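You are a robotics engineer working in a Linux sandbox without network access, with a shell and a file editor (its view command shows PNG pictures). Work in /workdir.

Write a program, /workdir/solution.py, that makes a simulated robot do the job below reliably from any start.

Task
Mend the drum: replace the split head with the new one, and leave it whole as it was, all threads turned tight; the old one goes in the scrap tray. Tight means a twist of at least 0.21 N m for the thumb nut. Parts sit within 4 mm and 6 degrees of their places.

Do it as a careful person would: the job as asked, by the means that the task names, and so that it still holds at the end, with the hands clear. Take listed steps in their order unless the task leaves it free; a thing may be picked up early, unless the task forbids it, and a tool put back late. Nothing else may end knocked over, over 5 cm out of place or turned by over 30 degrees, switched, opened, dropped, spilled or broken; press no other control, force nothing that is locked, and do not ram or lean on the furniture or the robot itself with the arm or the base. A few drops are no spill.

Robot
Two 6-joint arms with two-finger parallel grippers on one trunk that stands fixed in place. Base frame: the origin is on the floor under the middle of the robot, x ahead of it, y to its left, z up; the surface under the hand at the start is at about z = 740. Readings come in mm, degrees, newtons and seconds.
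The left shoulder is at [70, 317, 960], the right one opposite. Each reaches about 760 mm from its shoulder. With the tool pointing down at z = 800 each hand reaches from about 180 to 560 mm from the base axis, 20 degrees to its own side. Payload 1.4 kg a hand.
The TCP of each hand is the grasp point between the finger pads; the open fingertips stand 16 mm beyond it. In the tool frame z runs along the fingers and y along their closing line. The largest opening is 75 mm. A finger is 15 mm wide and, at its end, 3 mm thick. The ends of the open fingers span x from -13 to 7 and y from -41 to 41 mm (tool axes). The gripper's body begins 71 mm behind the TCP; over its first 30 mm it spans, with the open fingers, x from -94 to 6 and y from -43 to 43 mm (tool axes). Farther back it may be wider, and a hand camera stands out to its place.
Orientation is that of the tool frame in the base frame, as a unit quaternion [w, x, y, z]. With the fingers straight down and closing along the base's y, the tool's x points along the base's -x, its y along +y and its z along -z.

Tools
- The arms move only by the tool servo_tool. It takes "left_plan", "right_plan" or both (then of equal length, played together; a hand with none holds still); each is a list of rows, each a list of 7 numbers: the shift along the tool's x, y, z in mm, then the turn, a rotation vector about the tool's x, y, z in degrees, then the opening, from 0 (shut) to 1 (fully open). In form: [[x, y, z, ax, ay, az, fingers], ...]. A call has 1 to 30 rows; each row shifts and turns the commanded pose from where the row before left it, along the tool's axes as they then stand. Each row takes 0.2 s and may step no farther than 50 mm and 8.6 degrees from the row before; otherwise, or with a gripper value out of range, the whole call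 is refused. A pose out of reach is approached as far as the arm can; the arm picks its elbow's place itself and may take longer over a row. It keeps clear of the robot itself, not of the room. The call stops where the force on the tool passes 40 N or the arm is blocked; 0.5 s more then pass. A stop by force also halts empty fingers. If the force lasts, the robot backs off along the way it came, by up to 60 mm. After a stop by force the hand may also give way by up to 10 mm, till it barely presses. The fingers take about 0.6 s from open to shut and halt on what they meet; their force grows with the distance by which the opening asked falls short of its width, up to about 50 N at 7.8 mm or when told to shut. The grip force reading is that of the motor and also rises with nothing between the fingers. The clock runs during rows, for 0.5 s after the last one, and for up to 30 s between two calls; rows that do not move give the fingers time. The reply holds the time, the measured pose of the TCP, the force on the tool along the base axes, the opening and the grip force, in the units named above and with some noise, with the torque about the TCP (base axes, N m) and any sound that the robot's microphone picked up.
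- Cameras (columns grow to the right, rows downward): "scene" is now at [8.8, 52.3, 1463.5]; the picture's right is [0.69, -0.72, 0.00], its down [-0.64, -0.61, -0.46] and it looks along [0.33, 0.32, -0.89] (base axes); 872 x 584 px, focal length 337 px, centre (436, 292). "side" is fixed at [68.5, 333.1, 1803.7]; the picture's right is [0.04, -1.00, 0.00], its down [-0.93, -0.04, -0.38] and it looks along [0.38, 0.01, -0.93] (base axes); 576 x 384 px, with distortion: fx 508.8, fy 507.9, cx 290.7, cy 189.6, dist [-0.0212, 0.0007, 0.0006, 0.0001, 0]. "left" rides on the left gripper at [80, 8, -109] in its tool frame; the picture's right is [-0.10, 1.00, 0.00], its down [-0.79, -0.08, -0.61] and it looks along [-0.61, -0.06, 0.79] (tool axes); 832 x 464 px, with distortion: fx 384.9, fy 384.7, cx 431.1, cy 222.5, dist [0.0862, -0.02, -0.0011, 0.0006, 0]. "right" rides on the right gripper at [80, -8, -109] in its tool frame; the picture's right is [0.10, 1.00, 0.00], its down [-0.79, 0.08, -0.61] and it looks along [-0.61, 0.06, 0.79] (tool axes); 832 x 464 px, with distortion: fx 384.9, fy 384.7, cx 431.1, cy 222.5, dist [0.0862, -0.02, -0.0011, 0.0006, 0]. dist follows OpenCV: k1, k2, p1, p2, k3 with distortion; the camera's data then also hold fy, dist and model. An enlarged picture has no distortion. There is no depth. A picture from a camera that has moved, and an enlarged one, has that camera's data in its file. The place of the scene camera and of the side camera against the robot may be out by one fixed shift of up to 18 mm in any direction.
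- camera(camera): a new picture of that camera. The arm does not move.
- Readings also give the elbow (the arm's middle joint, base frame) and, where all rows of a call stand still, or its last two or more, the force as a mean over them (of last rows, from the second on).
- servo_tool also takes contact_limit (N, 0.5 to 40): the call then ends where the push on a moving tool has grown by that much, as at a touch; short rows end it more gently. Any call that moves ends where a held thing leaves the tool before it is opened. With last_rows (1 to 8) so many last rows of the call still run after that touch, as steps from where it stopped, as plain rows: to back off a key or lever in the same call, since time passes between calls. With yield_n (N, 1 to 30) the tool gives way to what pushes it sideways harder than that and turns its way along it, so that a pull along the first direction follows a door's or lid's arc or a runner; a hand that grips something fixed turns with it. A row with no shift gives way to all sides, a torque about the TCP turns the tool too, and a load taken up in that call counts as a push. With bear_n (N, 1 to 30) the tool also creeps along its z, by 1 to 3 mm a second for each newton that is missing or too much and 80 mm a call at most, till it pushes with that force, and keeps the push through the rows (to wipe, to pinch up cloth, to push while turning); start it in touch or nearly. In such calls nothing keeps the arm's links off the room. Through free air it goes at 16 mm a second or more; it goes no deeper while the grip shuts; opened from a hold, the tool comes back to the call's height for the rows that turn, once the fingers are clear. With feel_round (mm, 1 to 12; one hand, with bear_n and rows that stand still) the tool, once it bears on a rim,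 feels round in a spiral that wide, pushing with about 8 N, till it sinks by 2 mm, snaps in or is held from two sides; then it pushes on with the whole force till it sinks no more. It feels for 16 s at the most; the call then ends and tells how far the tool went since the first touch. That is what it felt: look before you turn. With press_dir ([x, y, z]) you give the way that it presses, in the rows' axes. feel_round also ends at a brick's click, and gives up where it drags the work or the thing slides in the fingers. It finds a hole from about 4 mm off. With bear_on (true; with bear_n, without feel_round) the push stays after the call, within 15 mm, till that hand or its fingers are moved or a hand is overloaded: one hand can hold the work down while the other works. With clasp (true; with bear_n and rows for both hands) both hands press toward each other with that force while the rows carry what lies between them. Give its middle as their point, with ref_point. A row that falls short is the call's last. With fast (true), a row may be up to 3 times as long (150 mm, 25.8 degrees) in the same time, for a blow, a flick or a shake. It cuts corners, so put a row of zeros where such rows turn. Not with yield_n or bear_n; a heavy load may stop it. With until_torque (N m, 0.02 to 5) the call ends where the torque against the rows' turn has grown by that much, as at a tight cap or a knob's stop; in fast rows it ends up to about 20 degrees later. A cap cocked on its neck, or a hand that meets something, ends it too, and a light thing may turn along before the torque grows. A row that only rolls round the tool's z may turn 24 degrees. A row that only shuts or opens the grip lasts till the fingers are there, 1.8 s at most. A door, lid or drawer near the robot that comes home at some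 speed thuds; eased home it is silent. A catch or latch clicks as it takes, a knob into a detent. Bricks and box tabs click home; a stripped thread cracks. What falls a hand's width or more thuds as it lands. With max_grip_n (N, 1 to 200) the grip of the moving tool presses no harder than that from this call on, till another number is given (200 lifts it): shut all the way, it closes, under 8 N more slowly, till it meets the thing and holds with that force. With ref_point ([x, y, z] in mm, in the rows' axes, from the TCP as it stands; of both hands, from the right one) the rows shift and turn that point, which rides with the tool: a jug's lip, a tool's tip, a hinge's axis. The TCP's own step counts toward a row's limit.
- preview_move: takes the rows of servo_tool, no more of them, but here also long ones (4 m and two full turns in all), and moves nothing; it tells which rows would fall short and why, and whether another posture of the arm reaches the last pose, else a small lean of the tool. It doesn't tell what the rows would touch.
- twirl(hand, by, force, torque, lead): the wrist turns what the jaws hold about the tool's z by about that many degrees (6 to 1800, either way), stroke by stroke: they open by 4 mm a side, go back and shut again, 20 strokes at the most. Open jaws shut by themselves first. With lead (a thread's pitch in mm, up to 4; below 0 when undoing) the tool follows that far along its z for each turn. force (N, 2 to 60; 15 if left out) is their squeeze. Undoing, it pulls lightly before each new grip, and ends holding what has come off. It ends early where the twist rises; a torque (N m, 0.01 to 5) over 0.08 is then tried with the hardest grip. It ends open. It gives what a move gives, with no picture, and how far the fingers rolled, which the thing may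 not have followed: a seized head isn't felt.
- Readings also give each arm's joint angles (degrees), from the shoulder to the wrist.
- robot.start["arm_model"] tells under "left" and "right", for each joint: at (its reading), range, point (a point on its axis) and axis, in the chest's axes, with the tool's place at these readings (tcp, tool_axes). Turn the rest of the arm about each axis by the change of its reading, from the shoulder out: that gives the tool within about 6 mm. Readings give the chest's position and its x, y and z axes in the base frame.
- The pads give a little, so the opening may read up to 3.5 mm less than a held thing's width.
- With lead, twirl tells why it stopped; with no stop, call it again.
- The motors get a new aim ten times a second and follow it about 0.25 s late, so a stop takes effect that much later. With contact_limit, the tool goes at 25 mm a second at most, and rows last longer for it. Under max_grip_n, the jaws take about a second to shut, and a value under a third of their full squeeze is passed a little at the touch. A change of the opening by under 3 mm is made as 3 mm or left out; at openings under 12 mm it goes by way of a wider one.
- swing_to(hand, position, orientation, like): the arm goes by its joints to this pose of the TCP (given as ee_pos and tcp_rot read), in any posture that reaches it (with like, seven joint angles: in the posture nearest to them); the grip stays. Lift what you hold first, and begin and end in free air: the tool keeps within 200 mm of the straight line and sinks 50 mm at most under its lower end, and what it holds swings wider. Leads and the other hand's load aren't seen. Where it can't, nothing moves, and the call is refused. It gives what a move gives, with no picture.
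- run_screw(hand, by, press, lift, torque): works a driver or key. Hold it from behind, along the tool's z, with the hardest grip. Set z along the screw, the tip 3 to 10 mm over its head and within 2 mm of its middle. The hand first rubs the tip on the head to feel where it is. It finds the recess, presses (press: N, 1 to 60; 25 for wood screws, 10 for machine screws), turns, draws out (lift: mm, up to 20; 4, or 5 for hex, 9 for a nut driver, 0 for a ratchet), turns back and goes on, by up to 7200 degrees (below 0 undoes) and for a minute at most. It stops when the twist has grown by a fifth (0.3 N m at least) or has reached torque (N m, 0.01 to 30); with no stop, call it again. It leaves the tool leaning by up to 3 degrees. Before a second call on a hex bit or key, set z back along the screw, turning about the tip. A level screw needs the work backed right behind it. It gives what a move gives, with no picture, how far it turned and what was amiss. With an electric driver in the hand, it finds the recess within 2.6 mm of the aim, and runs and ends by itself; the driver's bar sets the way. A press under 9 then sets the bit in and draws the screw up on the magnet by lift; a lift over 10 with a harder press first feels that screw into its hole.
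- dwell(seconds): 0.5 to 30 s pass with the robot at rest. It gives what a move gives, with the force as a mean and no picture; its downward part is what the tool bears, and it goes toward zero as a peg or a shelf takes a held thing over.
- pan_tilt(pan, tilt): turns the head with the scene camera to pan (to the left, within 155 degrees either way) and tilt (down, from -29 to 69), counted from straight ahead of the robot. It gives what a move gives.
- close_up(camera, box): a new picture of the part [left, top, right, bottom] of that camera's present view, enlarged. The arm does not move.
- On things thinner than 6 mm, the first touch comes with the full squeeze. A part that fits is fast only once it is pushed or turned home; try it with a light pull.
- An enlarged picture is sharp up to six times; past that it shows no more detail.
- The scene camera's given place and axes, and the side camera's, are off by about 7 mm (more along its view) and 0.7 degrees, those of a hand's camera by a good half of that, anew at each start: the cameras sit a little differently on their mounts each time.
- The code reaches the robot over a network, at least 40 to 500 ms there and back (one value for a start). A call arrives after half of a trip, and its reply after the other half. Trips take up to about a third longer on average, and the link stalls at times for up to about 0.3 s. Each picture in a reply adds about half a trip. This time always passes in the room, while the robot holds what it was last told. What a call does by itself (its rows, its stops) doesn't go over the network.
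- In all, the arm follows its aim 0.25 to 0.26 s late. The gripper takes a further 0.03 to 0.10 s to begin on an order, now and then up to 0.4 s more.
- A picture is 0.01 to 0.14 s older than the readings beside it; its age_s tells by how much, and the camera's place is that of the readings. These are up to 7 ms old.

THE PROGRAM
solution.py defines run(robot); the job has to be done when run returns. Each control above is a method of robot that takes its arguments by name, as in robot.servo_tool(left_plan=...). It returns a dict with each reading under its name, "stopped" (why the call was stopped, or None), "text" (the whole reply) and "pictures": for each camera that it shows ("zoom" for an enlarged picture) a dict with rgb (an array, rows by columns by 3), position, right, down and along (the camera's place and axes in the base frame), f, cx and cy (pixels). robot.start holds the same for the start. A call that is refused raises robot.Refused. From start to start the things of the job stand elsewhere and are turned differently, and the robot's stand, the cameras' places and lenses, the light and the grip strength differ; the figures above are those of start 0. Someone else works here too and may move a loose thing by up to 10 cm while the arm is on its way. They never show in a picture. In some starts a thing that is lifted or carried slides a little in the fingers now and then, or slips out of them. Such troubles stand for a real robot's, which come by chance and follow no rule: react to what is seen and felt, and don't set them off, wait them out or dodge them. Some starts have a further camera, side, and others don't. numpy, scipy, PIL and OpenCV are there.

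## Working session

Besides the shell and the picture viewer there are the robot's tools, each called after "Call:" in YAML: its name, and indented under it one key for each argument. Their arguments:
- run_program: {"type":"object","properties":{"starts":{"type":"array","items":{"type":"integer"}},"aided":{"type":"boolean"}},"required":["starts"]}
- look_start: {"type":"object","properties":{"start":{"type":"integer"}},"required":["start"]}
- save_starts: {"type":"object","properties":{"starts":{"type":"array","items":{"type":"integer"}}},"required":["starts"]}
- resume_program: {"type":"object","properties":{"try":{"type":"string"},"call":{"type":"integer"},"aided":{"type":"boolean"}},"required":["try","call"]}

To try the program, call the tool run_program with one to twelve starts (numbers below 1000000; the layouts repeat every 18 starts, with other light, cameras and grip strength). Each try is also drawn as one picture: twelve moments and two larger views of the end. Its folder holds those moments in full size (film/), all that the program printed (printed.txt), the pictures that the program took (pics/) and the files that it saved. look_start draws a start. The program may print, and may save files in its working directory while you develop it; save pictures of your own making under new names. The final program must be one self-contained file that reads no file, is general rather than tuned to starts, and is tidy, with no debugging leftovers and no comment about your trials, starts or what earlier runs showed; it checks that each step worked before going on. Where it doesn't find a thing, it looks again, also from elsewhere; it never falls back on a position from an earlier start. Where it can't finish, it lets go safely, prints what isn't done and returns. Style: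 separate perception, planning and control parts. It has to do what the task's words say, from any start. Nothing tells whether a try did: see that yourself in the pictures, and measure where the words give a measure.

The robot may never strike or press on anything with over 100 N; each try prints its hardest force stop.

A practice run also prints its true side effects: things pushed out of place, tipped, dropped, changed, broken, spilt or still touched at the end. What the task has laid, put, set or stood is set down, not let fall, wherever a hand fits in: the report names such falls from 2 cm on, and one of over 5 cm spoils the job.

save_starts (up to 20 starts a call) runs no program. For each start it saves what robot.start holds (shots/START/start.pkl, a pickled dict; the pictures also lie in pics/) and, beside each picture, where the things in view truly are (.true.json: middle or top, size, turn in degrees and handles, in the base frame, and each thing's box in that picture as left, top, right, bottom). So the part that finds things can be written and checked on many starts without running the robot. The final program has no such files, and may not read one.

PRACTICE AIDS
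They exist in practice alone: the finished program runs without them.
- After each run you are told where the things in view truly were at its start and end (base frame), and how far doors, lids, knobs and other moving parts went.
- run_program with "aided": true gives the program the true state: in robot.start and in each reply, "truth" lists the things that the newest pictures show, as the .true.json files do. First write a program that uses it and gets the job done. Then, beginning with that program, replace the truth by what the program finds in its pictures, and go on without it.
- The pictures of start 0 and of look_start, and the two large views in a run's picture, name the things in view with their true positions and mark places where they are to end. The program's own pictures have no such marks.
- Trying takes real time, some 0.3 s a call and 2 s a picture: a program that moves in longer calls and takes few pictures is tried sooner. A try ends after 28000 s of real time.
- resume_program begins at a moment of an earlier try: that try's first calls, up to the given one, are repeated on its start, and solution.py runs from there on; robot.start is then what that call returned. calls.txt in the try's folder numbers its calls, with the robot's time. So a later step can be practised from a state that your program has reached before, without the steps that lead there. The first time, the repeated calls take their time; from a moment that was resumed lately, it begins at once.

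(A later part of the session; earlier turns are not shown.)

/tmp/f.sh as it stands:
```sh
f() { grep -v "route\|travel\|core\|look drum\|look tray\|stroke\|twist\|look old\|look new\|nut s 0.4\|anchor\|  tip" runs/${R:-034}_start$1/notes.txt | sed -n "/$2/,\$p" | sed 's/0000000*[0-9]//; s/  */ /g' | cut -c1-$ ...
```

```bash
cd /workdir; cat src/40_world.py; cat dev/ck.py
```

```text
# ======================================================================================
# Planning: what stands where, and how far an arm keeps from it
# ======================================================================================

PARKED = np.array([75.0, -17, 15, 72, 0, 0])            # of the left arm; the right one is its mirror image
HAND_CAMERA = (80, 0, -112)                             # in the tool's frame


def corner_distance(beside, above):
    """Signed distance from a prism, given the distances from its side and from its end."""
    return np.hypot(np.maximum(beside, 0), np.maximum(above, 0)) + np.minimum(np.maximum(beside, above), 0)


def body_clearance(balls):
    """The gap between each ball (x, y, z, radius) and the room that the robot keeps free round its plate and trunk."""
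    x, y, z, radius = np.moveaxis(balls, -1, 0)
    plate = corner_distance(np.maximum(x - PLATE[1, 0], np.abs(y) - PLATE[1, 1]), np.maximum(z - PLATE[1, 2], PLATE[0, 2] - z))
    return np.minimum(plate - 14, np.hypot(x, y) - 90) - radius


class World:
    """All that is known of the table and the parts. A part is fitted to the drum, stands somewhere, is held or is lost."""

    def __init__(self):
        self.estimator = Estimator()
        self.table = self.leaflet = None                    # top views of the distance to the edge of each
        self.surveyed = None                                # where the drum stood in those top views
        self.fitted = dict(AS_FOUND)                        # name: pose in the drum's frame
        self.standing = {}                                  # name: pose in the frame of its place on the table
        self.lost = {}                                      # name: pose at which it was last known
        self.just_found = set()                             # parts that were lost, and that no hand has come to since
        self.missed = []                                    # tool poses of the pinches tried since a part was last lifted
        self.touched = False                                # whether a hand was at the drum since it was last seen

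    def place(self, name, height=0.0):
        return self.estimator.place(name, height)

    def pose(self, name):
        if name in self.fitted:
            return self.place("drum") @ self.fitted[name]
        return self.place(name) @ self.standing.get(name, np.eye(4))

    def stand(self, name, T, sigma=(3, 3, 2)):
        self.estimator.put(name, T, sigma)
        self.standing[name] = inv(self.place(name)) @ T

    def toppled(self, name):
        return name in self.standing and bool(tilt_of(self.standing[name]) > 0.1)

    def stands_on(self, name, level):
        return name in self.standing and not self.toppled(name) and abs(self.standing[name][2, 3] - level) < 1

    def remove(self, name):
        self.fitted.pop(name, None)
        self.standing.pop(name, None)

    @contextlib.contextmanager
    def without(self, name):
        """For planning what comes after a part has been taken up from where it stands."""
        standing = dict(self.standing)
        self.standing.pop(name, None)
        try:
            yield
        finally:
            self.standing = standing

    def lose(self, name, T):
        self.remove(name)
        self.lost[name] = T

    def touch(self):
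        self.estimator.doubt("drum", 2, 1)
        self.touched = True

    def misses(self, poses):
        """For each tool pose, how often a pinch like it has failed."""
        return sum(np.abs((poses - T) * [1, 1, 1, 0.02]).max((1, 2)) < 0.2 for T in self.missed)

    def rod(self, i, height=0.0, drum="drum"):
        return (self.place(drum) @ rod_pose(i, height))[:3, 3]

    def astray(self):
        """The drum's pose against the place where it belongs."""
        return inv(self.place("home")) @ self.place("drum")

    def share_astray(self):
        """How much of its leeway the drum has used up."""
        T = self.astray()
        return np.hypot(np.hypot(*T[:2, 3]) / 50, heading(T[:, 0]) / 30)

    def on_map(self, P):
        return P - self.place("survey")[:3, 3] + self.surveyed

    def ground(self, point):
        """The height at which a part that is let go over a point comes to lie."""
        if flat_distance(point, self.place("drum")[:3, 3]) < HEAD_RADIUS:
            return HEAD_SEAT + HEAD_HEIGHT
        if "rest" in self.standing and flat_distance(point, self.place("rest")[:3, 3]) < 35:
            return NEW_HEAD_LEVEL
        return TRAY_FLOOR if np.abs(apply(inv(self.place("tray")), point)[:2]).max() < TRAY_HALF else 0.0

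    def lay(self, name, T):
        """Note a part that was found at a pose; one that lies about level on the ground is taken to do so exactly."""
        level = self.ground(T[:3, 3])
        flat = tilt_of(T) < (25 if name in NUTS else 3.5) and abs(T[2, 3] - TABLE - level) < 9 and level < HEAD_SEAT
        self.stand(name, levelled(T, TABLE + level) if flat else T)

    def vacant(self, name, middle):
        """Whether a lost part can have its middle at a point: off the leaflet, and not in the place of a like part."""
        like = [other for other in (*self.standing, *(set(self.fitted) & set(NUTS)))
                if other != name and not isinstance(SHAPES[other], Block) and (other in NUTS) == (name in NUTS)]
        return (TopView.lookup(self.leaflet, self.on_map(middle)) > 0
                and all(np.linalg.norm(middle_of(SHAPES[other], self.pose(other)) - middle) > 24 for other in like))

    def possible(self, name, T, slack=12.0):
        """Whether a lost part can lie within some mm of a pose: in a vacant place, neither in the table nor in the shell,
        and not in the air. A nut lies on the ground; a ring may lean on something."""
        middle = middle_of(SHAPES[name], T)
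        balls = np.vstack([rim_balls(SHAPES[name], T), [*middle, 0]])
        x, y, z = apply(inv(self.place("drum")), balls[:, :3]).T
        sunk = -np.minimum(z, corner_distance(np.hypot(x, y) - SHELL_RADIUS, z - SHELL_TOP)).min()
        if name in NUTS:
            afloat = z.min() - self.ground(middle)
        else:
            afloat = self.clearance(balls[z > z.max() / 3], ["table"]).min(initial=z.max()) - 8
        return max(sunk, afloat) < slack and self.vacant(name, middle)

    def cylinders(self):
        """(name, foot, radius, height) of cylinders that hold the round things which are upright."""
        middle, hoop_on = self.place("drum")[:3, 3], "hoop" in self.fitted
        out = [("drum", middle, HEAD_RADIUS, HEAD_SEAT + HEAD_HEIGHT)]
        out += [("hoop's wall", middle, HEAD_RADIUS, HOOP_SEAT + HOOP_HEIGHT)] * hoop_on
        for i, nut in enumerate(NUTS):
            foot = self.rod(i)
            out += [("lug", foot, 10, 46), (f"rod {i}", foot, 4, ROD_TOP)] + [("ear", foot, 13, NUT_SEAT)] * hoop_on
            if nut in self.fitted:
                out.append((f"knob {i}", foot, KNOB_RADIUS, self.fitted[nut][2, 3] + NUT_HEIGHT))
        return out + [(name, self.place(name)[:3, 3], SHAPES[name].radius, T[2, 3] + SHAPES[name].height)
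                      for name, T in self.standing.items() if not self.toppled(name)]

    def clearance(self, balls, ignore=()):
        """The gap between each ball (x, y, z, radius) and the nearest obstacle."""
        def prism(side, top):
            return corner_distance(side, P[..., 2] - top)

        P = balls[..., :3]
        gap = P[..., 2] - (-np.inf if "table" in ignore else TABLE)
        if self.leaflet is not None:
            gap = np.minimum(gap, prism(TopView.lookup(self.leaflet, self.on_map(P)), TABLE + LEAFLET_HEIGHT) - 15)
        if "tray" in self.estimator.slots and "tray" not in ignore:
            wall = np.abs(np.abs(apply(inv(self.place("tray")), P)[..., :2]).max(-1) - TRAY_HALF + 2.5) - 2.5
            gap = np.minimum(gap, prism(wall, TABLE + TRAY_HEIGHT))
        for name, foot, radius, height in self.cylinders() if "drum" in self.estimator.slots else []:
            if name not in ignore:
                side = np.hypot(P[..., 0] - foot[0], P[..., 1] - foot[1]) - radius
                gap = np.minimum(gap, prism(np.abs(side + 2) - 2 if name == "hoop's wall" else side, TABLE + height))
        for name in filter(self.toppled, self.standing):
            if name not in ignore:
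                shape, (x, y, z) = SHAPES[name], np.moveaxis(apply(inv(self.pose(name)), P), -1, 0)
                gap = np.minimum(gap, corner_distance(np.hypot(x, y) - shape.radius, np.maximum(z - shape.height, -z)))
        return gap - balls[..., 3]


def hand_balls(width):
    """Balls (x, y, z, radius) in the tool's frame that stand for the fingers, the gripper and its camera."""
    levels, backs, thick = np.array(Fingers.SECTIONS)[::-1].T
    balls = []
    for z in (16, 9, 2, -5, -11, -18, -26, -36, -48, -62):
        back, side = np.interp(z, levels, backs), width / 2 + np.interp(z, levels, thick)
        balls += [(x, y, z, 0) for x in np.linspace(back, 6, int((6 - back) / 16) + 2) for y in (-side, side)]
        balls += [(back, y, z, 0) for y in (-side / 3, side / 3) if z < -15]
    balls += [(x, y, z, 0) for x in (-94, -44, 6) for y in (-44, 0, 44) for z in (-71, -101)]
    return np.array(balls + [(-44, 0, -125, 38), (-44, 0, -160, 38), (30, 0, -135, 18), (*HAND_CAMERA, 31)], float)


def rim_balls(shape, T):
    return np.column_stack([apply(T, shape.rim), np.zeros(len(shape.rim))])


class Reach:
    """Which poses one arm can take and how clear of everything it then is."""

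    HAND = np.array([(-4, 0, 2, 16), (-12, 0, -20, 26), (-28, 0, -46, 40), (-44, 0, -88, 62), (-44, 0, -135, 48),
                     (30, 0, -130, 28), (*HAND_CAMERA, 35)], float)

    def __init__(self, world, side, kin):
        self.world, self.side, self.kin = world, side, kin
        self.load = np.zeros((0, 4))                        # balls of a held thing in the tool's frame
        self.other_arm = np.zeros((0, 4))

    def holding(self, balls=()):
        """This arm as it would be with another load, or with none."""
        other = copy.copy(self)
        other.load = np.reshape(balls, (-1, 4))
        return other

    def joints(self, T):
        return self.world.estimator.joints(self.side, T)

    def tool(self, q):
        return self.world.estimator.tool(self.side, q)

    def balls(self, q, width, as_read=False):
        """Balls in the base frame for the hand, its load and the forearm, at rows of joint values."""
        T = self.kin.forward(q) if as_read else self.tool(q)
        hand = np.vstack([hand_balls(width), self.load])
        _, elbow, first, wrist = self.kin.frames(q)[0]
        links = np.stack([wrist, first, (2 * first + elbow) / 3, (first + 2 * elbow) / 3, elbow], -2)
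        P = np.concatenate([hand[:, :3] @ np.swapaxes(T[..., :3, :3], -1, -2) + T[..., None, :3, 3], links], -2)
        radii = np.broadcast_to(np.r_[hand[:, 3], 44, 44, 40, 40, 45], P.shape[:-1])
        return np.concatenate([P, radii[..., None]], -1)

    def bulk(self, q):
        """(centres, radii) of balls that fill the whole arm, for what it hides from the scene camera."""
        T, points = self.tool(q), self.kin.frames(q)[0]
        hand = self.HAND[:, :3] @ np.swapaxes(T[..., :3, :3], -1, -2) + T[..., None, :3, 3]
        links = [np.linspace(a, b, n, axis=-2) for a, b, n in zip(points[:-1], points[1:], (6, 7, 3))]
        return np.concatenate([hand, *links], -2), np.r_[self.HAND[:, 3], np.full(16, 44)]

    def hidden_share(self, poses, points, eye):
        """For each tool pose, the share of some points that the arm hides from an eye."""
        centres, radii = self.bulk(self.joints(np.asarray(poses)))
        rays = (eye - points) / np.linalg.norm(eye - points, axis=-1, keepdims=True)
        beside = np.linalg.norm(np.cross(centres[..., None, :] - points, rays), axis=-1)
        return (beside < radii[:, None]).any(-2).mean(-1)

    def room(self, q, width, ignore=(), margin=3.0):
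        """Least gap for each row of joint values; far below zero where they are out of reach."""
        q = np.asarray(q)
        gaps = np.full(q.shape[:-1], -999.0)
        ok = self.kin.margin(q) > margin
        if ok.any():
            balls = self.balls(q[ok], width)
            gap = np.minimum(self.world.clearance(balls, ignore), body_clearance(self.balls(q[ok], width, as_read=True)))
            for x in self.other_arm:
                gap = np.minimum(gap, np.linalg.norm(balls[..., :3] - x[:3], axis=-1) - balls[..., 3] - x[3])
            hand, upper_arm = balls[:, :-5], np.linspace(self.kin.base, balls[:, -1, :3], 4)[:3, :, None]
            own = np.linalg.norm(hand[..., :3] - upper_arm, axis=-1).min(0) - hand[..., 3] - 50
            gaps[ok] = np.minimum(gap.min(-1), own.min(-1))
        return gaps

    def ease(self, poses, width, ignore=()):
        """How freely the arm takes each tool pose: its gap to things and to its joints' limits, 15 at the most."""
        q = self.joints(np.asarray(poses))
        return np.minimum(np.minimum(self.room(q, width, ignore), self.kin.margin(q) - 2), 15)

    def goes_plainly(self, start, goal):
        """Whether the shut hand gets from one pose to another without a detour."""
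        return Router(self, *self.joints(np.array([start, goal])), 0, 10).plain() is not None

    def route(self, start, goal, width):
        """Joint values to pass through on a clear way from start to goal; None if no way is found."""
        for gap in (32.0, 20.0, 10.0, 3.0):
            router = Router(self, start, goal, width, gap)
            stops = router.plain() if gap > 20 else router.find()
            note('   route', stops and len(stops) - 2, gap)  #DBG
            if stops:
                return stops[1:]
        return None


class Router:
    """Finds a way in joint space that keeps a gap to everything; near its ends it may be as close as they are."""

    WEIGHTS = np.array([1, 1, 1, 0.5, 0.5, 0.35])

    def __init__(self, reach, start, goal, width, gap):
        self.reach, self.kin, self.width, self.gap = reach, reach.kin, width, gap
        self.ends = np.array([start, goal])
        self.end_rooms = reach.room(self.ends, width, margin=-20)
        self.end_places = self.kin.forward(self.ends)[:, :3, 3]
        self.margin = min(self.kin.margin(self.ends).min() - 1, 2)

    def clear(self, q):
        away = np.linalg.norm(self.kin.forward(q)[..., None, :3, 3] - self.end_places, axis=-1)
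        need = np.minimum((self.end_rooms - 3 + 0.2 * away).min(-1), self.gap)
        return self.reach.room(q, self.width, margin=self.margin) >= need

    def passable(self, *stops):
        return all(self.clear(np.linspace(a, b, int(np.abs(b - a).max() / 2.5) + 6)).all() for a, b in zip(stops[:-1], stops[1:]))

    def lifted(self, q, rise):
        T = self.kin.forward(q)
        inward = -direction(heading(T[:3, 3] - self.kin.base))
        for pull in (0, 40, 80, 140, -40, -80) if rise else ():
            high = self.kin.inverse(shift(*(rise * UP + pull * inward)) @ T)
            if self.kin.margin(high) > 2:
                return [high]
        return []

    def plain(self):
        """A way up, across and down; None if none of these is clear."""
        start, goal = self.ends
        for a, b in sorted(itertools.product((0, 40, 90, 160), repeat=2), key=sum):
            stops = [start, *self.lifted(start, a), *self.lifted(goal, b), goal]
            if self.passable(*stops):
                return stops
        return None

    def find(self):
        return self.plain() or self.shortened(self.search())

    def search(self):
        """Grow a random tree of ways from each end until the two meet."""
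        rng = np.random.default_rng(0)
        trees = [[[end]] + [[end, q] for q in self.lifted(end, 40) if self.passable(end, q)] for end in self.ends]

        def nearest(tree, targets):
            gaps = np.linalg.norm((targets[:, None] - [way[-1] for way in tree]) * self.WEIGHTS, axis=-1)
            return [tree[k] for k in gaps.argmin(1)], gaps.min(1)

        for _ in range(60):
            noise = rng.normal(0, (25, 35, 35, 12, 15, 60), (40, 6)) * rng.random((40, 1))
            noise[:, 3] -= noise[:, 1] + noise[:, 2]
            targets = self.ends[0] + rng.random((40, 1)) * (self.ends[1] - self.ends[0]) + noise
            for tree in trees:
                ways, gaps = nearest(tree, targets)
                tips = np.array([way[-1] for way in ways])
                steps = np.linspace(tips, tips + (targets - tips) * np.minimum(12 / gaps, 1)[:, None], 7)[1:]
                tree += [way + [q] for way, q, ok in zip(ways, steps[-1], self.clear(steps).all(0)) if ok]
            ways, gaps = nearest(trees[1], np.array([way[-1] for way in trees[0][-60:]]))
            for k in np.argsort(gaps)[:3]:
                first, second = trees[0][-60:][k], ways[k]
                if self.passable(first[-1], second[-1]):
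                    return first + second[::-1]
        return None

    def shortened(self, stops):
        if stops is None:
            return None
        out, k = [stops[0]], 0
        while k < len(stops) - 1:
            k = next((j for j in range(len(stops) - 1, k + 1, -1) if self.passable(stops[k], stops[j])), k + 1)
            out.append(stops[k])
        return out
# offline access to a checkpoint: crew=load(path)
exec(open('/workdir/dev/off.py').read())
import pickle as _pickle
def load(path):
    class U(_pickle.Unpickler):
        def persistent_load(self,i): return None if i=='robot' else globals()[i[2:]]
    return U(open(path,'rb')).load()[1]
```

```bash
cd /workdir; cat src/90_job.py; cat src/25_scene.py
```

```text
# ======================================================================================
# The job as a whole
# ======================================================================================

class Job:
    """The steps of the repair. Each one starts from what the world holds, so it can be repeated after a mishap."""

    TRIES = 9

    def __init__(self, robot):
        self.crew = Crew(robot)
        self.world = self.crew.world
        self.setbacks = (Mishap, robot.Refused, ValueError, cv2.error)
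        self.tightened = [0] * 4                        # how often each nut has been drawn up
        self.steps = [("find the parts", self.crew.survey),
                      ("take the thumb nuts off", self.remove_nuts),
                      ("take the hoop off", self.remove_hoop),
                      ("put the split head in the scrap tray", self.scrap_old_head),
                      ("lay the new head on the shell", self.fit_new_head),
                      ("put the hoop back", self.fit_hoop),
                      ("put the thumb nuts back", self.fit_nuts),
                      ("tighten the thumb nuts", self.tighten_nuts),
                      ("leave the drum in its place", self.bring_drum_home),
                      ("see that all is in its place", self.check)]

    def nut_order(self, rods, crosswise=False):
        crew = self.crew
        order = plan_nut_order(self.world, crew.reaches, crew.arm and crew.arm.name, rods, crosswise)
        return sorted(order, key=lambda i: NUTS[i] != crew.load)

    def remove_nuts(self):
        crew, world = self.crew, self.world
        world.remove("hoop's place")
        spot = plan_hoop(world, crew.reaches, crew.eye)[3]
        if spot is not None:
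            world.stand("hoop's place", spot)
        keep_out = head_room(world, crew.reaches)
        for i in self.nut_order([i for i, name in enumerate(NUTS) if not world.stands_on(name, 0)]):
            if NUTS[i] in world.fitted:
                NutWork(crew, i).take_off()
            NutCarry(crew, i, keep_out).stand()
        world.remove("hoop's place")

    def remove_hoop(self):
        """A hoop that is held, or has fallen, so that it cannot be parked well goes back on the drum to be taken anew."""
        crew, world = self.crew, self.world
        if crew.load:
            side, grip = crew.arm.name, inv(crew.arm.load_pose)
            cost, spot = plan_hoop_spot(world, crew.reaches, side, grip, crew.arm.tool)
        else:
            cost, side, grip, spot = plan_hoop(world, crew.reaches, crew.eye)
        if spot is None or (cost > 200 and "hoop" not in world.fitted):
            self.fit_hoop()
            raise Mishap("there is no place for the hoop")
        if not crew.load:
            HoopWork(crew, side).take(grip)
        HoopWork(crew, side).set_down(spot)

    def pose_on_drum(self, name):
        """The pose in the drum's frame of a part that should lie on the drum."""
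        T = self.crew.fitted_pose(name)
        if not near_seat(name, T):
            self.world.lose(name, self.world.pose(name))
            raise Mishap(f"the {name} is not seen on its seat")
        return T

    def seat_head(self, name):
        """See that a head lies level on the shell, pushing it over where it does not; returns whether it does."""
        for _ in range(4):
            T = self.pose_on_drum(name)
            if on_seat(name, T):
                return True
            nudge_head(self.crew, name, T)
        return False

    def scrap_old_head(self):
        """Should the split head fall out of grasp, the drum is mended all the same, and the last check tells of it."""
        crew, world, name = self.crew, self.world, "old head"
        if name in world.fitted:
            self.seat_head(name)
        elif name in world.standing:
            if world.stands_on(name, TRAY_FLOOR) or not plan_head_move(world, crew.reaches, name, "tray")[2]:
                return
        work = HeadWork(crew, name, "tray")
        work.take()
        work.leave_in_tray()
        if not crew.find(name):
            world.lose(name, world.pose(name))
            raise Mishap("the split head is not seen in the scrap tray")

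    def fit_new_head(self):
        if "new head" not in self.world.fitted:
            work = HeadWork(self.crew, "new head", "drum")
            work.take()
            work.lay_on_shell()
        if not self.seat_head("new head"):
            raise Mishap("the new head does not lie level on the shell")

    def fit_hoop(self):
        crew, world = self.crew, self.world
        for _ in range(4):
            if "hoop" in world.fitted and on_seat("hoop", self.pose_on_drum("hoop")):
                return
            if not crew.load:
                side, grip = needed(plan_hoop_take(world, crew.reaches, crew.eye), "no arm can take the hoop")
                HoopWork(crew, side).take(grip)
            quarter = plan_hoop_quarter(world, crew.arm.reach, inv(crew.arm.load_pose), crew.eye)
            HoopWork(crew, crew.arm.name).put_on(quarter)
        raise Mishap("the hoop does not lie level on the head")

    def fit_nuts(self):
        world = self.world
        down = NUT_SEAT + NutWork.SLACK + 0.1
        rods = [i for i, name in enumerate(NUTS) if name not in world.fitted or world.fitted[name][2, 3] > down]
        for i in self.nut_order(rods):
            if NUTS[i] not in world.fitted:
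                NutCarry(self.crew, i).fetch()
            NutWork(self.crew, i).run_down()

    def tighten_nuts(self):
        """Three times round, crosswise, since each nut eases its neighbours as it draws the hoop down."""
        for done, turn_on in enumerate((NutWork.snug, NutWork.prove, NutWork.tighten)):
            for i in self.nut_order([i for i in range(4) if self.tightened[i] == done], crosswise=True):
                turn_on(NutWork(self.crew, i))
                self.tightened[i] += 1

    def bring_drum_home(self):
        crew, world = self.crew, self.world
        for _ in range(4):
            if not crew.find("drum"):
                raise Mishap("the drum is not seen")
            note('astray', world.astray()[:2, 3], heading(world.astray()[:, 0]))  #DBG
            if world.share_astray() < 0.6:
                return
            side, grip = needed(plan_hoop_take(world, crew.reaches, crew.eye), "no arm can take the drum by its hoop")
            HoopWork(crew, side).slide_home(grip)
        if world.share_astray() > 0.95:
            raise Unfinished("the drum has crept from its place")

    def check(self):
        for name in ("hoop", *NUTS):
            if not any(on_seat(name, self.crew.fitted_pose(name)) for _ in range(2)):
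                raise Unfinished(f"the {name} is not seen on its seat")
        if not self.world.stands_on("old head", TRAY_FLOOR):
            raise Unfinished("the split head does not lie flat in the scrap tray")

    def persist(self, step):
        """Carry a step out, looking again and repeating it after each mishap."""
        mishaps, trouble = collections.Counter(), None
        while max(mishaps.values(), default=0) < self.TRIES:
            try:
                if trouble and self.crew.arm:
                    self.crew.recover()
                return step()
            except self.setbacks as mishap:
                trouble = str(mishap)
                mishaps[len(self.world.fitted), sum(self.tightened)] += 1
                print(f"Trying again: {trouble}")
                trace()  #DBG
        raise Unfinished(trouble)

    def withdraw(self):
        """Set down what is held and take the hands clear, as far as that can be done."""
        crew = self.crew
        for _ in range(3):
            try:
                if crew.load:
                    crew.put_aside()
                if crew.arm and not crew.load:
                    crew.arm.back_off()
                    crew.park(crew.arm)
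                return
            except self.setbacks as mishap:
                print(f"While withdrawing: {mishap}")

    def do(self):
        while self.steps:
            try:
                checkpoint(self)  #DBG
                self.persist(self.steps[0][1])
            except Unfinished as reason:
                self.withdraw()
                print(f"Stopped because {reason}. Not done: {', '.join(text for text, _ in self.steps)}.")
                return
            del self.steps[0]
        self.withdraw()
        print("The drum is mended.")


def run(robot):
    Job(robot).do()


# ======================================================================================
# Perception: a first survey of the table from the head camera
# ======================================================================================

class TopView:
    """A picture redrawn as seen from straight above, true to scale at one height over the table."""

    CELL, CORNER, CELLS = 4.0, np.array([100.0, -750.0]), (240, 430)
    GRID = CORNER + CELL * np.indices(CELLS).transpose(1, 2, 0)

    def __init__(self, pic, camera, height):
        P = apply(inv(camera), np.dstack([self.GRID, np.full(self.CELLS, TABLE + height)]))
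        px = pic.project(P)
        self.seen = pic.free(px.reshape(-1, 2)).reshape(self.CELLS) & (P[..., 2] > 25)
        rgb = np.log(pic.sample(pic.rgb, px).astype(np.float32) + 15)
        self.light = rgb.mean(-1)
        self.grain = cv2.medianBlur(np.abs(self.light - cv2.medianBlur(self.light, 5)), 5)
        self.blue = cv2.medianBlur(rgb[..., 2] - rgb[..., 0], 3)
        self.green = rgb[..., 1] - np.maximum(rgb[..., 0], rgb[..., 2])

    @classmethod
    def ring(cls, image, inner, outer):
        """Mean of an image over a ring round each cell."""
        n = int(outer / cls.CELL)
        r = cls.CELL * np.hypot(*np.mgrid[-n:n + 1, -n:n + 1])
        kernel = ((r >= inner) & (r <= outer)).astype(np.float32)
        return cv2.filter2D(image.astype(np.float32), -1, kernel / kernel.sum(), borderType=cv2.BORDER_CONSTANT)

    @classmethod
    def beside(cls, image, offset):
        return np.roll(image, tuple(-np.rint(offset[:2] / cls.CELL).astype(int)), (0, 1))

    @classmethod
    def peaks(cls, score, least, count=3):
        score = cv2.GaussianBlur(score.astype(np.float32), (0, 0), 0.7)
        top = np.argwhere((score >= cv2.dilate(score, np.ones((21, 21), np.uint8))) & (score > least))
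        return [tuple(i) for i in top[np.argsort(-score[top[:, 0], top[:, 1]])[:count]]]

    @classmethod
    def distance(cls, point):
        return np.linalg.norm(cls.GRID - point[:2], axis=-1)

    @classmethod
    def lookup(cls, image, P):
        i = np.clip(np.rint((np.asarray(P)[..., :2] - cls.CORNER) / cls.CELL).astype(int), 0, np.array(cls.CELLS) - 1)
        return image[i[..., 0], i[..., 1]]


def head_picture(data):
    """A picture from the head camera without the shoulder plate."""
    pic = Picture(data)
    corners = [(x, y, PLATE[1, 2]) for x in (20, PLATE[1, 0] + 10) for y in PLATE[:, 1]]
    pic.block(apply(inv(pic.pose), corners))
    return pic


def glare_box(pic):
    """The box round a large washed-out patch, which an enlarged picture exposes better; None if there is none."""
    glare = (cv2.GaussianBlur(pic.rgb[..., :2].min(-1), (0, 0), 2) > 240) & (pic.blocked == 0)
    glare = cv2.morphologyEx(glare.astype(np.uint8), cv2.MORPH_OPEN, np.ones((11, 11), np.uint8))
    _, _, stats, middles = cv2.connectedComponentsWithStats(glare)
    for (x, y, w, h, area), middle in zip(stats[1:], middles[1:]):
        if area > 0.04 * glare.size and np.abs(middle / [pic.w, pic.h] - 0.5).max() < 0.25:
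            return [int(v) for v in (x, y, x + w, y + h)]
    return None


def best_level_fit(pic, camera, shape, guesses, sigma):
    """The best edge fit of a level shape near any of the guessed poses: (pose in the base frame, support)."""
    fits = [locate(pic, shape, inv(camera) @ T, np.diag(np.square(sigma))) for T in guesses]
    if not fits:
        return None, 0.0
    best = max(fits, key=lambda fit: fit.merit)
    return camera @ best.T, best.support


def find_drum(pic, camera):
    """Four dark knobs round a bright film."""
    view = TopView(pic, camera, NUT_SEAT + 30)
    bright = np.percentile(view.light[view.seen], 90)
    dark = np.clip((bright - view.light - 0.3) / 0.7, 0, 1) * view.seen
    knob, film = TopView.ring(dark, 0, 10), TopView.ring((1 - dark) * view.seen, 45, 72)
    yaws = np.arange(0, 90, 3.0)
    scores = np.array([np.min([TopView.beside(knob, ROD_CIRCLE * direction(yaw + 90 * i)) for i in range(4)], 0)
                       for yaw in yaws])
    score = (scores.max(0) - TopView.ring(dark, 88, 110)) * film
    guesses = [upright(*TopView.GRID[i], TABLE, yaws[scores[(..., *i)].argmax()]) for i in TopView.peaks(score, 0.1, 4)]
    T, support = best_level_fit(pic, camera, drum_shape(AS_FOUND), guesses, (5, 5, 1, 0.3, 0.3, 3))
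    note('drum', support, [score[i] for i in TopView.peaks(score, 0.2)])  #DBG
    return T if support > 0.38 else None


class Colours:
    """Sorts the cells of top views by their colour against that of the wood round the drum."""

    def __init__(self, pic, camera, drum):
        view = TopView(pic, camera, 0)
        near = view.seen & (np.abs(TopView.distance(drum[:3, 3]) - 190) < 50)
        near &= (view.light > np.median(view.light[near]) - 0.1) & (view.green < 0.1)
        self.light, self.blue, self.grain = (np.median(image[near]) for image in (view.light, view.blue, view.grain))

    def wood(self, view):
        return (view.seen & (np.abs(view.blue - self.blue + 0.09) < 0.22) & (view.green < 0.03)
                & (view.grain < 2.5 * self.grain + 0.02) & (np.abs(view.light - self.light + 0.1) < 0.4))

    def white(self, view):
        return view.seen & (view.blue > self.blue + 0.13) & (view.light > self.light - 0.25)

    @staticmethod
    def green(view):
        return view.seen & (view.green > 0.15)


def find_new_head(pic, camera, colours, drum):
    """A white disc with wood round it."""
    view = TopView(pic, camera, NEW_HEAD_LEVEL + HEAD_HEIGHT)
    white = colours.white(view)
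    score = (TopView.ring(white, 0, 74) - TopView.ring(white, 92, 112)) * (TopView.distance(drum[:3, 3]) > 150)
    guesses = [upright(*TopView.GRID[i], TABLE + NEW_HEAD_LEVEL) for i in TopView.peaks(score, 0.6, 2)]
    T, support = best_level_fit(pic, camera, HEAD, guesses, (6, 6, 1, 0.3, 0.3, 0.1))
    note('head', support, [score[i] for i in TopView.peaks(score, 0.3)])  #DBG
    return T if support > 0.2 else None


def find_tray(pic, camera, colours):
    """A green square on the wood; a part of it may be hidden."""
    view = TopView(pic, camera, TRAY_HEIGHT - 8)
    green, wood = colours.green(view).astype(np.float32), colours.wood(view).astype(np.float32)
    offsets = TopView.CELL * np.mgrid[-52:53, -52:53].transpose(1, 2, 0)
    yaws, scores = np.arange(0, 90, 3.0), []
    for yaw in yaws:
        edge = np.abs(offsets @ rotvec((0, 0, yaw))[:2, :2]).max(-1) - TRAY_HALF
        inside, round_it = (edge < 0).astype(np.float32), ((edge > 0) & (edge < 25)).astype(np.float32)
        scores.append((cv2.filter2D(green - wood, -1, inside) + cv2.filter2D(0.3 * wood - green, -1, round_it)) / inside.sum())
    scores = np.array(scores)
    guesses = [upright(*TopView.GRID[i], TABLE, yaws[scores[(..., *i)].argmax()])
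               for i in TopView.peaks(scores.max(0), 0.25, 2)]
    T, support = best_level_fit(pic, camera, TRAY, guesses, (6, 6, 1, 0.3, 0.3, 3))
    note('tray', support, [scores.max(0)[i] for i in TopView.peaks(scores.max(0), 0.1)])  #DBG
    return T if support > 0.2 else None


def largest_patch(mask, least):
    """The largest connected part of a mask, without its parts that are narrower than least mm."""
    size = int(least / TopView.CELL) | 1
    mask = cv2.morphologyEx(mask.astype(np.uint8), cv2.MORPH_OPEN, cv2.getStructuringElement(cv2.MORPH_ELLIPSE, (size, size)))
    count, labels, stats, _ = cv2.connectedComponentsWithStats(mask)
    return labels == 1 + np.argmax(stats[1:, cv2.CC_STAT_AREA]) if count > 1 else mask > 0


def convex_patch(mask):
    filled = np.zeros(mask.shape, np.uint8)
    if mask.any():
        cv2.fillConvexPoly(filled, cv2.convexHull(cv2.findNonZero(mask.astype(np.uint8))), 1)
    return filled > 0


def distance_from(mask):
    return TopView.CELL * np.minimum(cv2.distanceTransform((~mask).astype(np.uint8), cv2.DIST_L2, 5), 500)


def map_table(pic, camera, colours, round_things):
    """Masks of the table top, bare or behind the known things, and of the leaflet, the large pale patch on it."""
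    view = TopView(pic, camera, 0)
    table = largest_patch((distance_from(colours.green(view)) < 12) | colours.wood(view), 20)
    known = np.zeros(TopView.CELLS, bool)
    for T, radius, height in round_things:
        for z in np.linspace(0, height, 4):
            scale = (camera[2, 3] - TABLE) / (camera[2, 3] - TABLE - z)
            known |= TopView.distance(camera[:3, 3] + scale * (T[:3, 3] - camera[:3, 3])) < radius * scale
    whole = convex_patch(table)
    pale = whole & ~table & ~known & (distance_from(colours.white(view)) < 50)
    strange = distance_from(whole & (table | known)) > 12
    return whole & (distance_from(strange) > 12), convex_patch(largest_patch(pale, 60))


def table_outline(table):
    """Mask of the smallest rectangle round a table that is seen in part."""
    corners = cv2.boxPoints(cv2.minAreaRect(cv2.findNonZero(table.astype(np.uint8))))
    return cv2.fillConvexPoly(np.zeros(table.shape, np.uint8), np.rint(corners).astype(np.int32), 1) > 0
```

View /workdir/runs/038_start241/film.png

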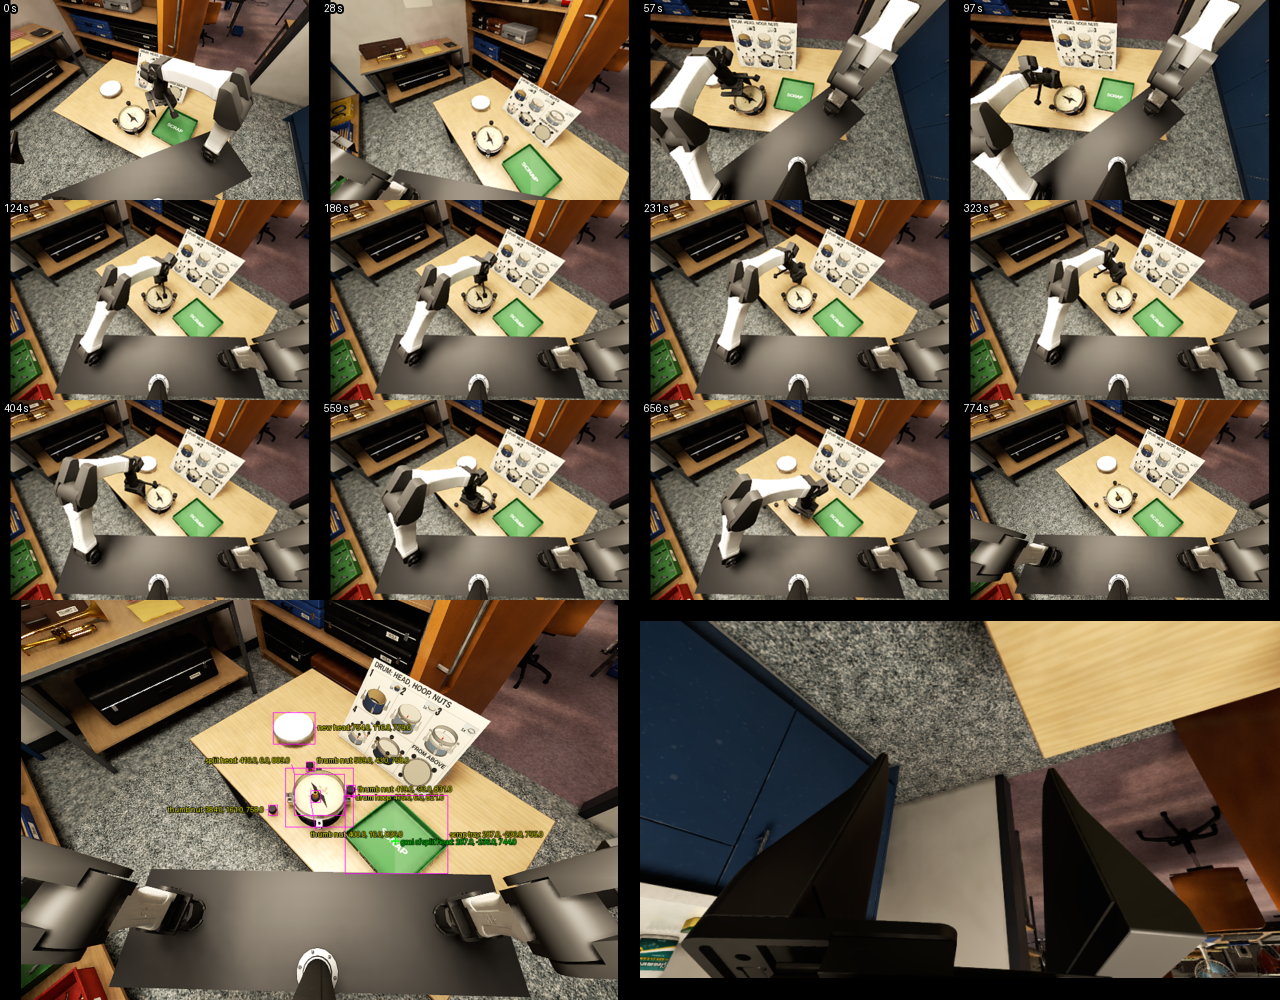

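```bash
cd /workdir; . /tmp/f.sh; export R=038; grep -h "spot\|hoop options\|^NUT\|head plan" runs/038_start241/notes.txt | head -12 | cut -c1-150; for s in 223 ; do grep -h "spot\|hoop options\|^NUT\|head plan" runs/027_start$s/notes.txt | head -14 | cut -c1-150; done; cat dev/mock.py | head -120; cat dev/mockall.sh
```

```text
  hoop options [(8, 'l', array([544., 198.])), (53, 'r', array([ 364., -534.]))]
  head plan drum left -90 -66 14
  head plan tray left -90 -105 38
  head plan new head right 90 27 22
  head plan drum right 90 66 14
NUT 0 left 36 -83 17 t 74.4
  spot [568.  42. 740.] -77 lean 37
NUT 1 left 0 -133 77 t 351.6
  spot [388. 162. 740.] 57 lean 1
NUT 2 left 0 -153 57 t 520.7
  hoop options [(6, 'l', array([544., 186.])), (55, 'r', array([ 364., -546.]))]
  head plan drum right 90 66 14
  hoop options [(6, 'l', array([544., 198.])), (54, 'r', array([ 364., -534.]))]
  head plan drum left -90 -66 14
  head plan tray left -90 -96 38
  head plan rest right 90 30 22
  head plan drum right 90 69 14
NUT 0 left 0 -133 77 t 75.8
  spot [388. 162. 740.] 57 False lean 0
NUT 1 left 0 -153 57 t 247.1
  spot [292. -42. 740.] -106 False lean 1
NUT 3 left 36 -83 17 t 413.7
  spot [688. 318. 740.] 2 False lean 37
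NUT 2 right 0 -75 135 t 731.1
  spot [ 496. -126.  740.] 47 False lean -0
  hoop options [(6, 'l', array([544., 186.])), (54, 'r', array([ 364., -534.]))]
# offline dry run: perfect arm, no pictures
import sys
exec(open('/workdir/dev/off.py').read().replace('open(f).read() for','open(f).read().replace("-11.5 <","-13 <") for'))
N=[]
def note(*a): N.append(' '.join(str(x) for x in a))
def tr(*a): return ''
def trace():
    import traceback; note('MISHAP',' < '.join(f.name for f in traceback.extract_tb(sys.exc_info()[2])[:0:-1]),sys.exc_info()[1])
def checkpoint(job): note('CK',job.steps[0][0],job.crew.robot.t)
def print(*a): note('PRINT',*a)
class Logged: count=0
class Mock:
    class Refused(Exception): pass
    def __init__(s): s.start=START; s.r=dict(START); s.r['stopped']=None; s.r['text']=''; s.t=0
    def servo_tool(s,left_plan=None,right_plan=None,**kw):
        side,rows=('left',left_plan) if left_plan else ('right',right_plan)
        T=pose(Rotation.from_quat(s.r[side+'_tcp_rot'],scalar_first=True).as_matrix(),s.r[side+'_ee_pos'])
        for r in rows: T=T@twist(np.array(r[:6]))
        s.t+=0.2*len(rows)+0.9
        s.r=dict(s.r); s.r[side+'_ee_pos']=T[:3,3]; s.r[side+'_tcp_rot']=Rotation.from_matrix(T[:3,:3]).as_quat(scalar_first=True); s.r[side+'_grip_width']=(28 if 0.23<rows[-1][6]<0.25 else rows[-1][6]*75+(4 if rows[-1][6]<0.33 else 0)); s.r['t']=round(s.t); s.r[side+'_torque']=[0,0,0.5*np.sign(sum(r[5] for r in rows))]
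        return s.r
    def swing_to(s,hand,position,orientation,like):
        s.t+=0.9; s.r=dict(s.r); s.r[hand+'_ee_pos']=position; s.r[hand+'_tcp_rot']=orientation; return s.r
def survey(self):
    D,H,Tr,w,l,s=maps()[LAYOUT]; W=self.world
    for a in self.arms.values(): self.park(a)
    W.table,W.leaflet,W.surveyed=distance_from(~w),distance_from(l),D[:3,3]
    W.estimator.put('drum',shift(*s)@D); W.estimator.put('tray',shift(*s)@Tr); W.stand('new head',levelled(shift(*s)@H,TABLE+NEW_HEAD_LEVEL))
    W.estimator.mark('home','drum'); W.estimator.mark('survey','drum')
Crew.survey=survey
Crew.calibrate=lambda self,arm: self.calibrated.add(arm.name)
Eyes.look=Eyes.sight=lambda *a,**k: True
Eyes.check_load=Eyes.view=Eyes.view_of=lambda *a,**k: None
Eyes.rod_tip=lambda self,arm,i: self.world.rod(i,ROD_TOP)
Eyes.fitted_pose=lambda self,v,name: SEATS[name]
Arm.FRICTION=Arm.FRICTION*1e-3
Arm.lower=lambda self,T,*a,**k: (self.glide(T),True)[1]
_stroke=NutWork.stroke
NutWork.stroke=lambda self,*a,**k: (_stroke(self,*a,**k),'until_torque' in k and self.undone<0.5)[1]
_play=Arm.play
def play(self,path,*a,**k):
    m=self.kin.margin(np.array(path)).min()
    if m<1: note('MARGIN',round(m,1),sys._getframe(2).f_code.co_name)
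    return _play(self,path,*a,**k)
Arm.play=play
for LAYOUT in [int(a) for a in sys.argv[1:]] or sorted(maps()):
    N.clear(); t=time.time(); robot=Mock()
    try: run(robot)
    except Exception as e:
        import traceback; N.append('ERROR '+traceback.format_exc()[-700:])
    keep=[]
    for i,l in enumerate(N):
        if l.startswith(('MARGIN','ERROR','MISHAP','PRINT Stop')) or l.startswith('   route') and float(l.split()[-1])<15: keep.append(l.strip()[:900 if 'ERROR' in l else 110]+(' @%d'%i if 'route' in l else ''))
    sys.stdout.write(f"{LAYOUT} t {round(robot.t)} cpu {time.time()-t:.0f} "+''.join(l.split()[2][0] for l in N if l.startswith(('NUT','HEAD')))+' '+' | '.join(list(dict.fromkeys(keep))[:6])+'\n')
    open(f'/tmp/mock{LAYOUT}.txt','w').write('\n'.join(N))
cd /workdir; export OMP_NUM_THREADS=1 OPENBLAS_NUM_THREADS=1; (python3 dev/mock.py 0 2 4 6 8 10 13 15 17 > /tmp/a.txt &  python3 dev/mock.py 1 3 5 7 9 12 14 16 > /tmp/b.txt; wait); cat /tmp/a.txt /tmp/b.txt | cut -c1-1000
```

```bash
cd /workdir; cat src/65_crew.py
```

```text
# ======================================================================================
# Control: both arms together
# ======================================================================================

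class Crew:
    """Both arms and the cameras. One arm works at a time while the other is parked at its side."""

    def __init__(self, robot):
        self.robot, self.world = robot, World()
        self.arms = {side: Arm(robot, side, self.world) for side in ("left", "right")}
        self.scene = SceneCamera(robot)
        self.eyes = Eyes(self.world, self.scene, list(self.arms.values()))
        self.arm, self.calibrated = None, set()

    @property
    def load(self):
        return self.arm and self.arm.load

    @property
    def reaches(self):
        """Of both arms, as they are with empty hands."""
        return [arm.reach.holding() for arm in self.arms.values()]

    @property
    def eye(self):
        """Where the scene camera is when it faces the drum."""
        return apply(turn(z=heading(self.world.place("drum")[:3, 3]) - self.scene.first[0]), self.scene.lens.pose[:3, 3])

    def park(self, arm):
        goal = PARKED * [1 if arm.name == "left" else -1, 1, 1, 1, 1, 1]
        if np.abs(arm.aim - goal).max() > 3:
            if "drum" not in self.world.estimator.slots:
                arm.travel(np.r_[arm.aim[0], goal[1:]], rest=0)
            arm.travel(goal, rest=0)
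        points = np.array([arm.kin.base, *arm.kin.frames(arm.q)[0], arm.tool[:3, 3]])
        balls = np.vstack([np.linspace(a, b, 4) for a, b in zip(points[1:3], points[2:4])] + [points[[0, 4, 5]]])
        for other in self.arms.values():
            if other is not arm:
                other.reach.other_arm = np.column_stack([balls, np.full(len(balls), 65)])

    def take_arm(self, side):
        """Make one arm the working one."""
        self.park(self.arms["right" if side == "left" else "left"])
        self.arm = self.arms[side]
        if side not in self.calibrated:
            self.calibrate(self.arm)
        return self.arm

    def overview(self, pan, tilt):
        """A picture of the table from above; pan counts from the way in which the head first looked."""
        self.scene.turn_to(self.scene.first[0] + pan, tilt)
        pic = self.scene.picture()
        box = glare_box(pic)
        return self.scene.picture(box) if box else pic

    def overviews(self):
        """Pictures of the table from one place after another, with the arms out of the way."""
        for arm in self.arms.values():
            self.park(arm)
        yield self.overview(0, 60)
        if "side" in self.robot.start["pictures"]:
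            yield head_picture(self.robot.camera(camera="side")["pictures"]["side"])
        for pan, tilt in ((25, 52), (-25, 52), (55, 45), (-55, 45)):
            yield self.overview(pan, tilt)

    def survey(self):
        """Find the drum, the new head, the tray, the leaflet and the table's top."""
        world = self.world
        for pic in self.overviews():
            drum = find_drum(pic, pic.pose)
            if drum is None:
                continue
            colours = Colours(pic, pic.pose, drum)
            head, tray = find_new_head(pic, pic.pose, colours, drum), find_tray(pic, pic.pose, colours)
            if head is not None and tray is not None:
                break
        else:
            raise Mishap("the drum, the new head and the tray are not all seen")
        round_things = [(drum, 118, 105), (head, 100, 47)]
        table, leaflet = map_table(pic, pic.pose, colours, round_things)
        bounds = table_outline(table)
        for pan in (35, -35):
            pic = self.overview(pan, 58)
            table |= bounds & map_table(pic, pic.pose, Colours(pic, pic.pose, drum), round_things)[0]
        world.table, world.leaflet, world.surveyed = distance_from(~table), distance_from(leaflet), drum[:3, 3]
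        world.estimator.put("drum", drum, (20, 20, 2))
        world.estimator.put("tray", tray, (20, 20, 2))
        world.stand("new head", levelled(head, TABLE + NEW_HEAD_LEVEL), (20, 20, 2))
        for mark in ("survey", "home"):
            world.estimator.mark(mark, "drum")
        for name in ("drum", "new head", "tray"):
            self.eyes.look(self.scene, name)

    def calibrate(self, arm):
        """Learn where the camera sits against the fingers, and the arm's errors from views round the drum."""
        views, fingers_seen = 0, False
        for turned, lean, distance in ((0, 10, 320), (50, 20, 260), (90, 0, 260), (0, 40, 250), (-50, 20, 260), (-90, 0, 260)):
            q = plan_view(arm.reach, arm.mount, self.world.place("drum", 80)[:3, 3], turned, distance, lean)
            if q is None:
                continue
            arm.travel(q, Arm.FULL_WIDTH)
            if not fingers_seen:
                fit = locate(arm.picture(masked=False), Fingers(arm.width), inv(arm.given_mounts[0]),
                             np.diag(np.square([4, 4, 4, 0.3, 0.3, 0.3])))
                note('fingers', fit.support, untwist(inv(arm.given_mounts[0]) @ inv(fit.T)))  #DBG
                fingers_seen = fit.holds(0.5)
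                arm.mount = inv(fit.T) if fingers_seen else arm.mount
            views += fingers_seen and self.eyes.look(arm, "drum")
        if views < 3:
            raise Mishap(f"the {arm.name} hand's camera does not find the drum")
        self.calibrated.add(arm.name)
        note('errors', self.world.estimator.x[self.world.estimator.slots[arm.name]][:18], 'drum', self.world.place("drum")[:2, 3])  #DBG

    def viewers(self, point, distance=320.0, lean=10.0):
        """Yields the scene camera and then, if the hands are empty, their cameras looking at a point from several sides."""
        if not self.load:
            self.park(self.arm)
        yield self.scene
        for side in sorted(self.calibrated, key=lambda side: side != self.arm.name) if not self.load else ():
            for turned in (0, 60, -60):
                q = plan_view(self.arms[side].reach, self.arms[side].mount, point, turned, distance, lean)
                if q is not None:
                    self.take_arm(side).travel(q, Arm.FULL_WIDTH)
                    yield self.arm

    def find(self, name):
        """Look for a level thing near its last place and then widely, from one place after another."""
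        return any(self.eyes.look(viewer, name, self.eyes.view_of(viewer, name, margin))
                   for viewer in self.viewers(self.world.place(name, 40)[:3, 3])
                   for margin in ((25, 130) if viewer is self.scene else (25,)))

    def fitted_pose(self, name):
        """The pose in the drum's frame of a part on the drum, seen with the hands clear; None if it is not there."""
        for viewer in itertools.islice(self.viewers(self.world.place("drum", 80)[:3, 3], 300, 30), 2):
            T = self.eyes.fitted_pose(viewer, name)
            if T is not None:
                return T
        return None

    def find_lost(self, name):
        """Find a part that is not where it was: back on the drum, or lying somewhere round its last place."""
        world, last = self.world, middle_of(SHAPES[name], self.world.lost[name])
        if flat_distance(last, (world.place("drum") @ SEATS[name])[:3, 3]) < 45 and near_seat(name, self.fitted_pose(name)):
            world.fitted[name] = shift(z=THREAD * (name in NUTS)) @ SEATS[name]
        else:
            near = np.r_[last[:2], TABLE + world.ground(last) + 15]
            if not any(self.eyes.search(viewer, name, near, radius) for viewer in self.viewers(near)
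                       for radius in ((130, 400) if viewer is self.scene else (160,))):
                raise Unfinished(f"the {name} is not found any more")
            world.just_found.add(name)
        del world.lost[name]

    def recover(self):
        """Back away from whatever went wrong and look at everything again."""
        arm, world = self.arm, self.world
        world.touch()
        with contextlib.suppress(Mishap):
            arm.relax()
        if arm.load and not arm.gripping:
            world.lose(arm.load, arm.tool @ arm.load_pose)
            arm.unload()
        with contextlib.suppress(Mishap):
            arm.back_off()
        self.find("drum")
        if self.load:
            return
        for name in ("tray", *world.standing):
            if name in AS_FOUND:
                self.eyes.look(self.scene, name)
            elif not isinstance(SHAPES[name], Block) and not world.toppled(name):
                self.find(name)
        for name in set(NUTS) & set(world.fitted):
            if world.fitted[name][2, 3] > NUT_SEAT + THREAD - 1 and not near_seat(name, self.fitted_pose(name)):
                world.lose(name, world.pose(name))
        for name in list(world.lost):
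            self.find_lost(name)

    def put_aside(self):
        """Set whatever the working hand holds down, tilted as it is: on a free part of the table, or else right below."""
        arm, world, shape = self.arm, self.world, SHAPES[self.load]
        held = arm.tool @ arm.load_pose
        below = rested(shape, held, TABLE + world.ground(held[:3, 3])) @ inv(arm.load_pose)
        T = next(roomy_spots(world, arm.reach, shape, arm.load_pose, arm.tool), [below])[0]
        arm.travel(arm.joints(shift(z=25) @ T))
        with contextlib.suppress(Mishap):
            arm.lower(T)
        arm.relax()
        world.lay(arm.load, arm.tool @ arm.load_pose)
        arm.unload()
```

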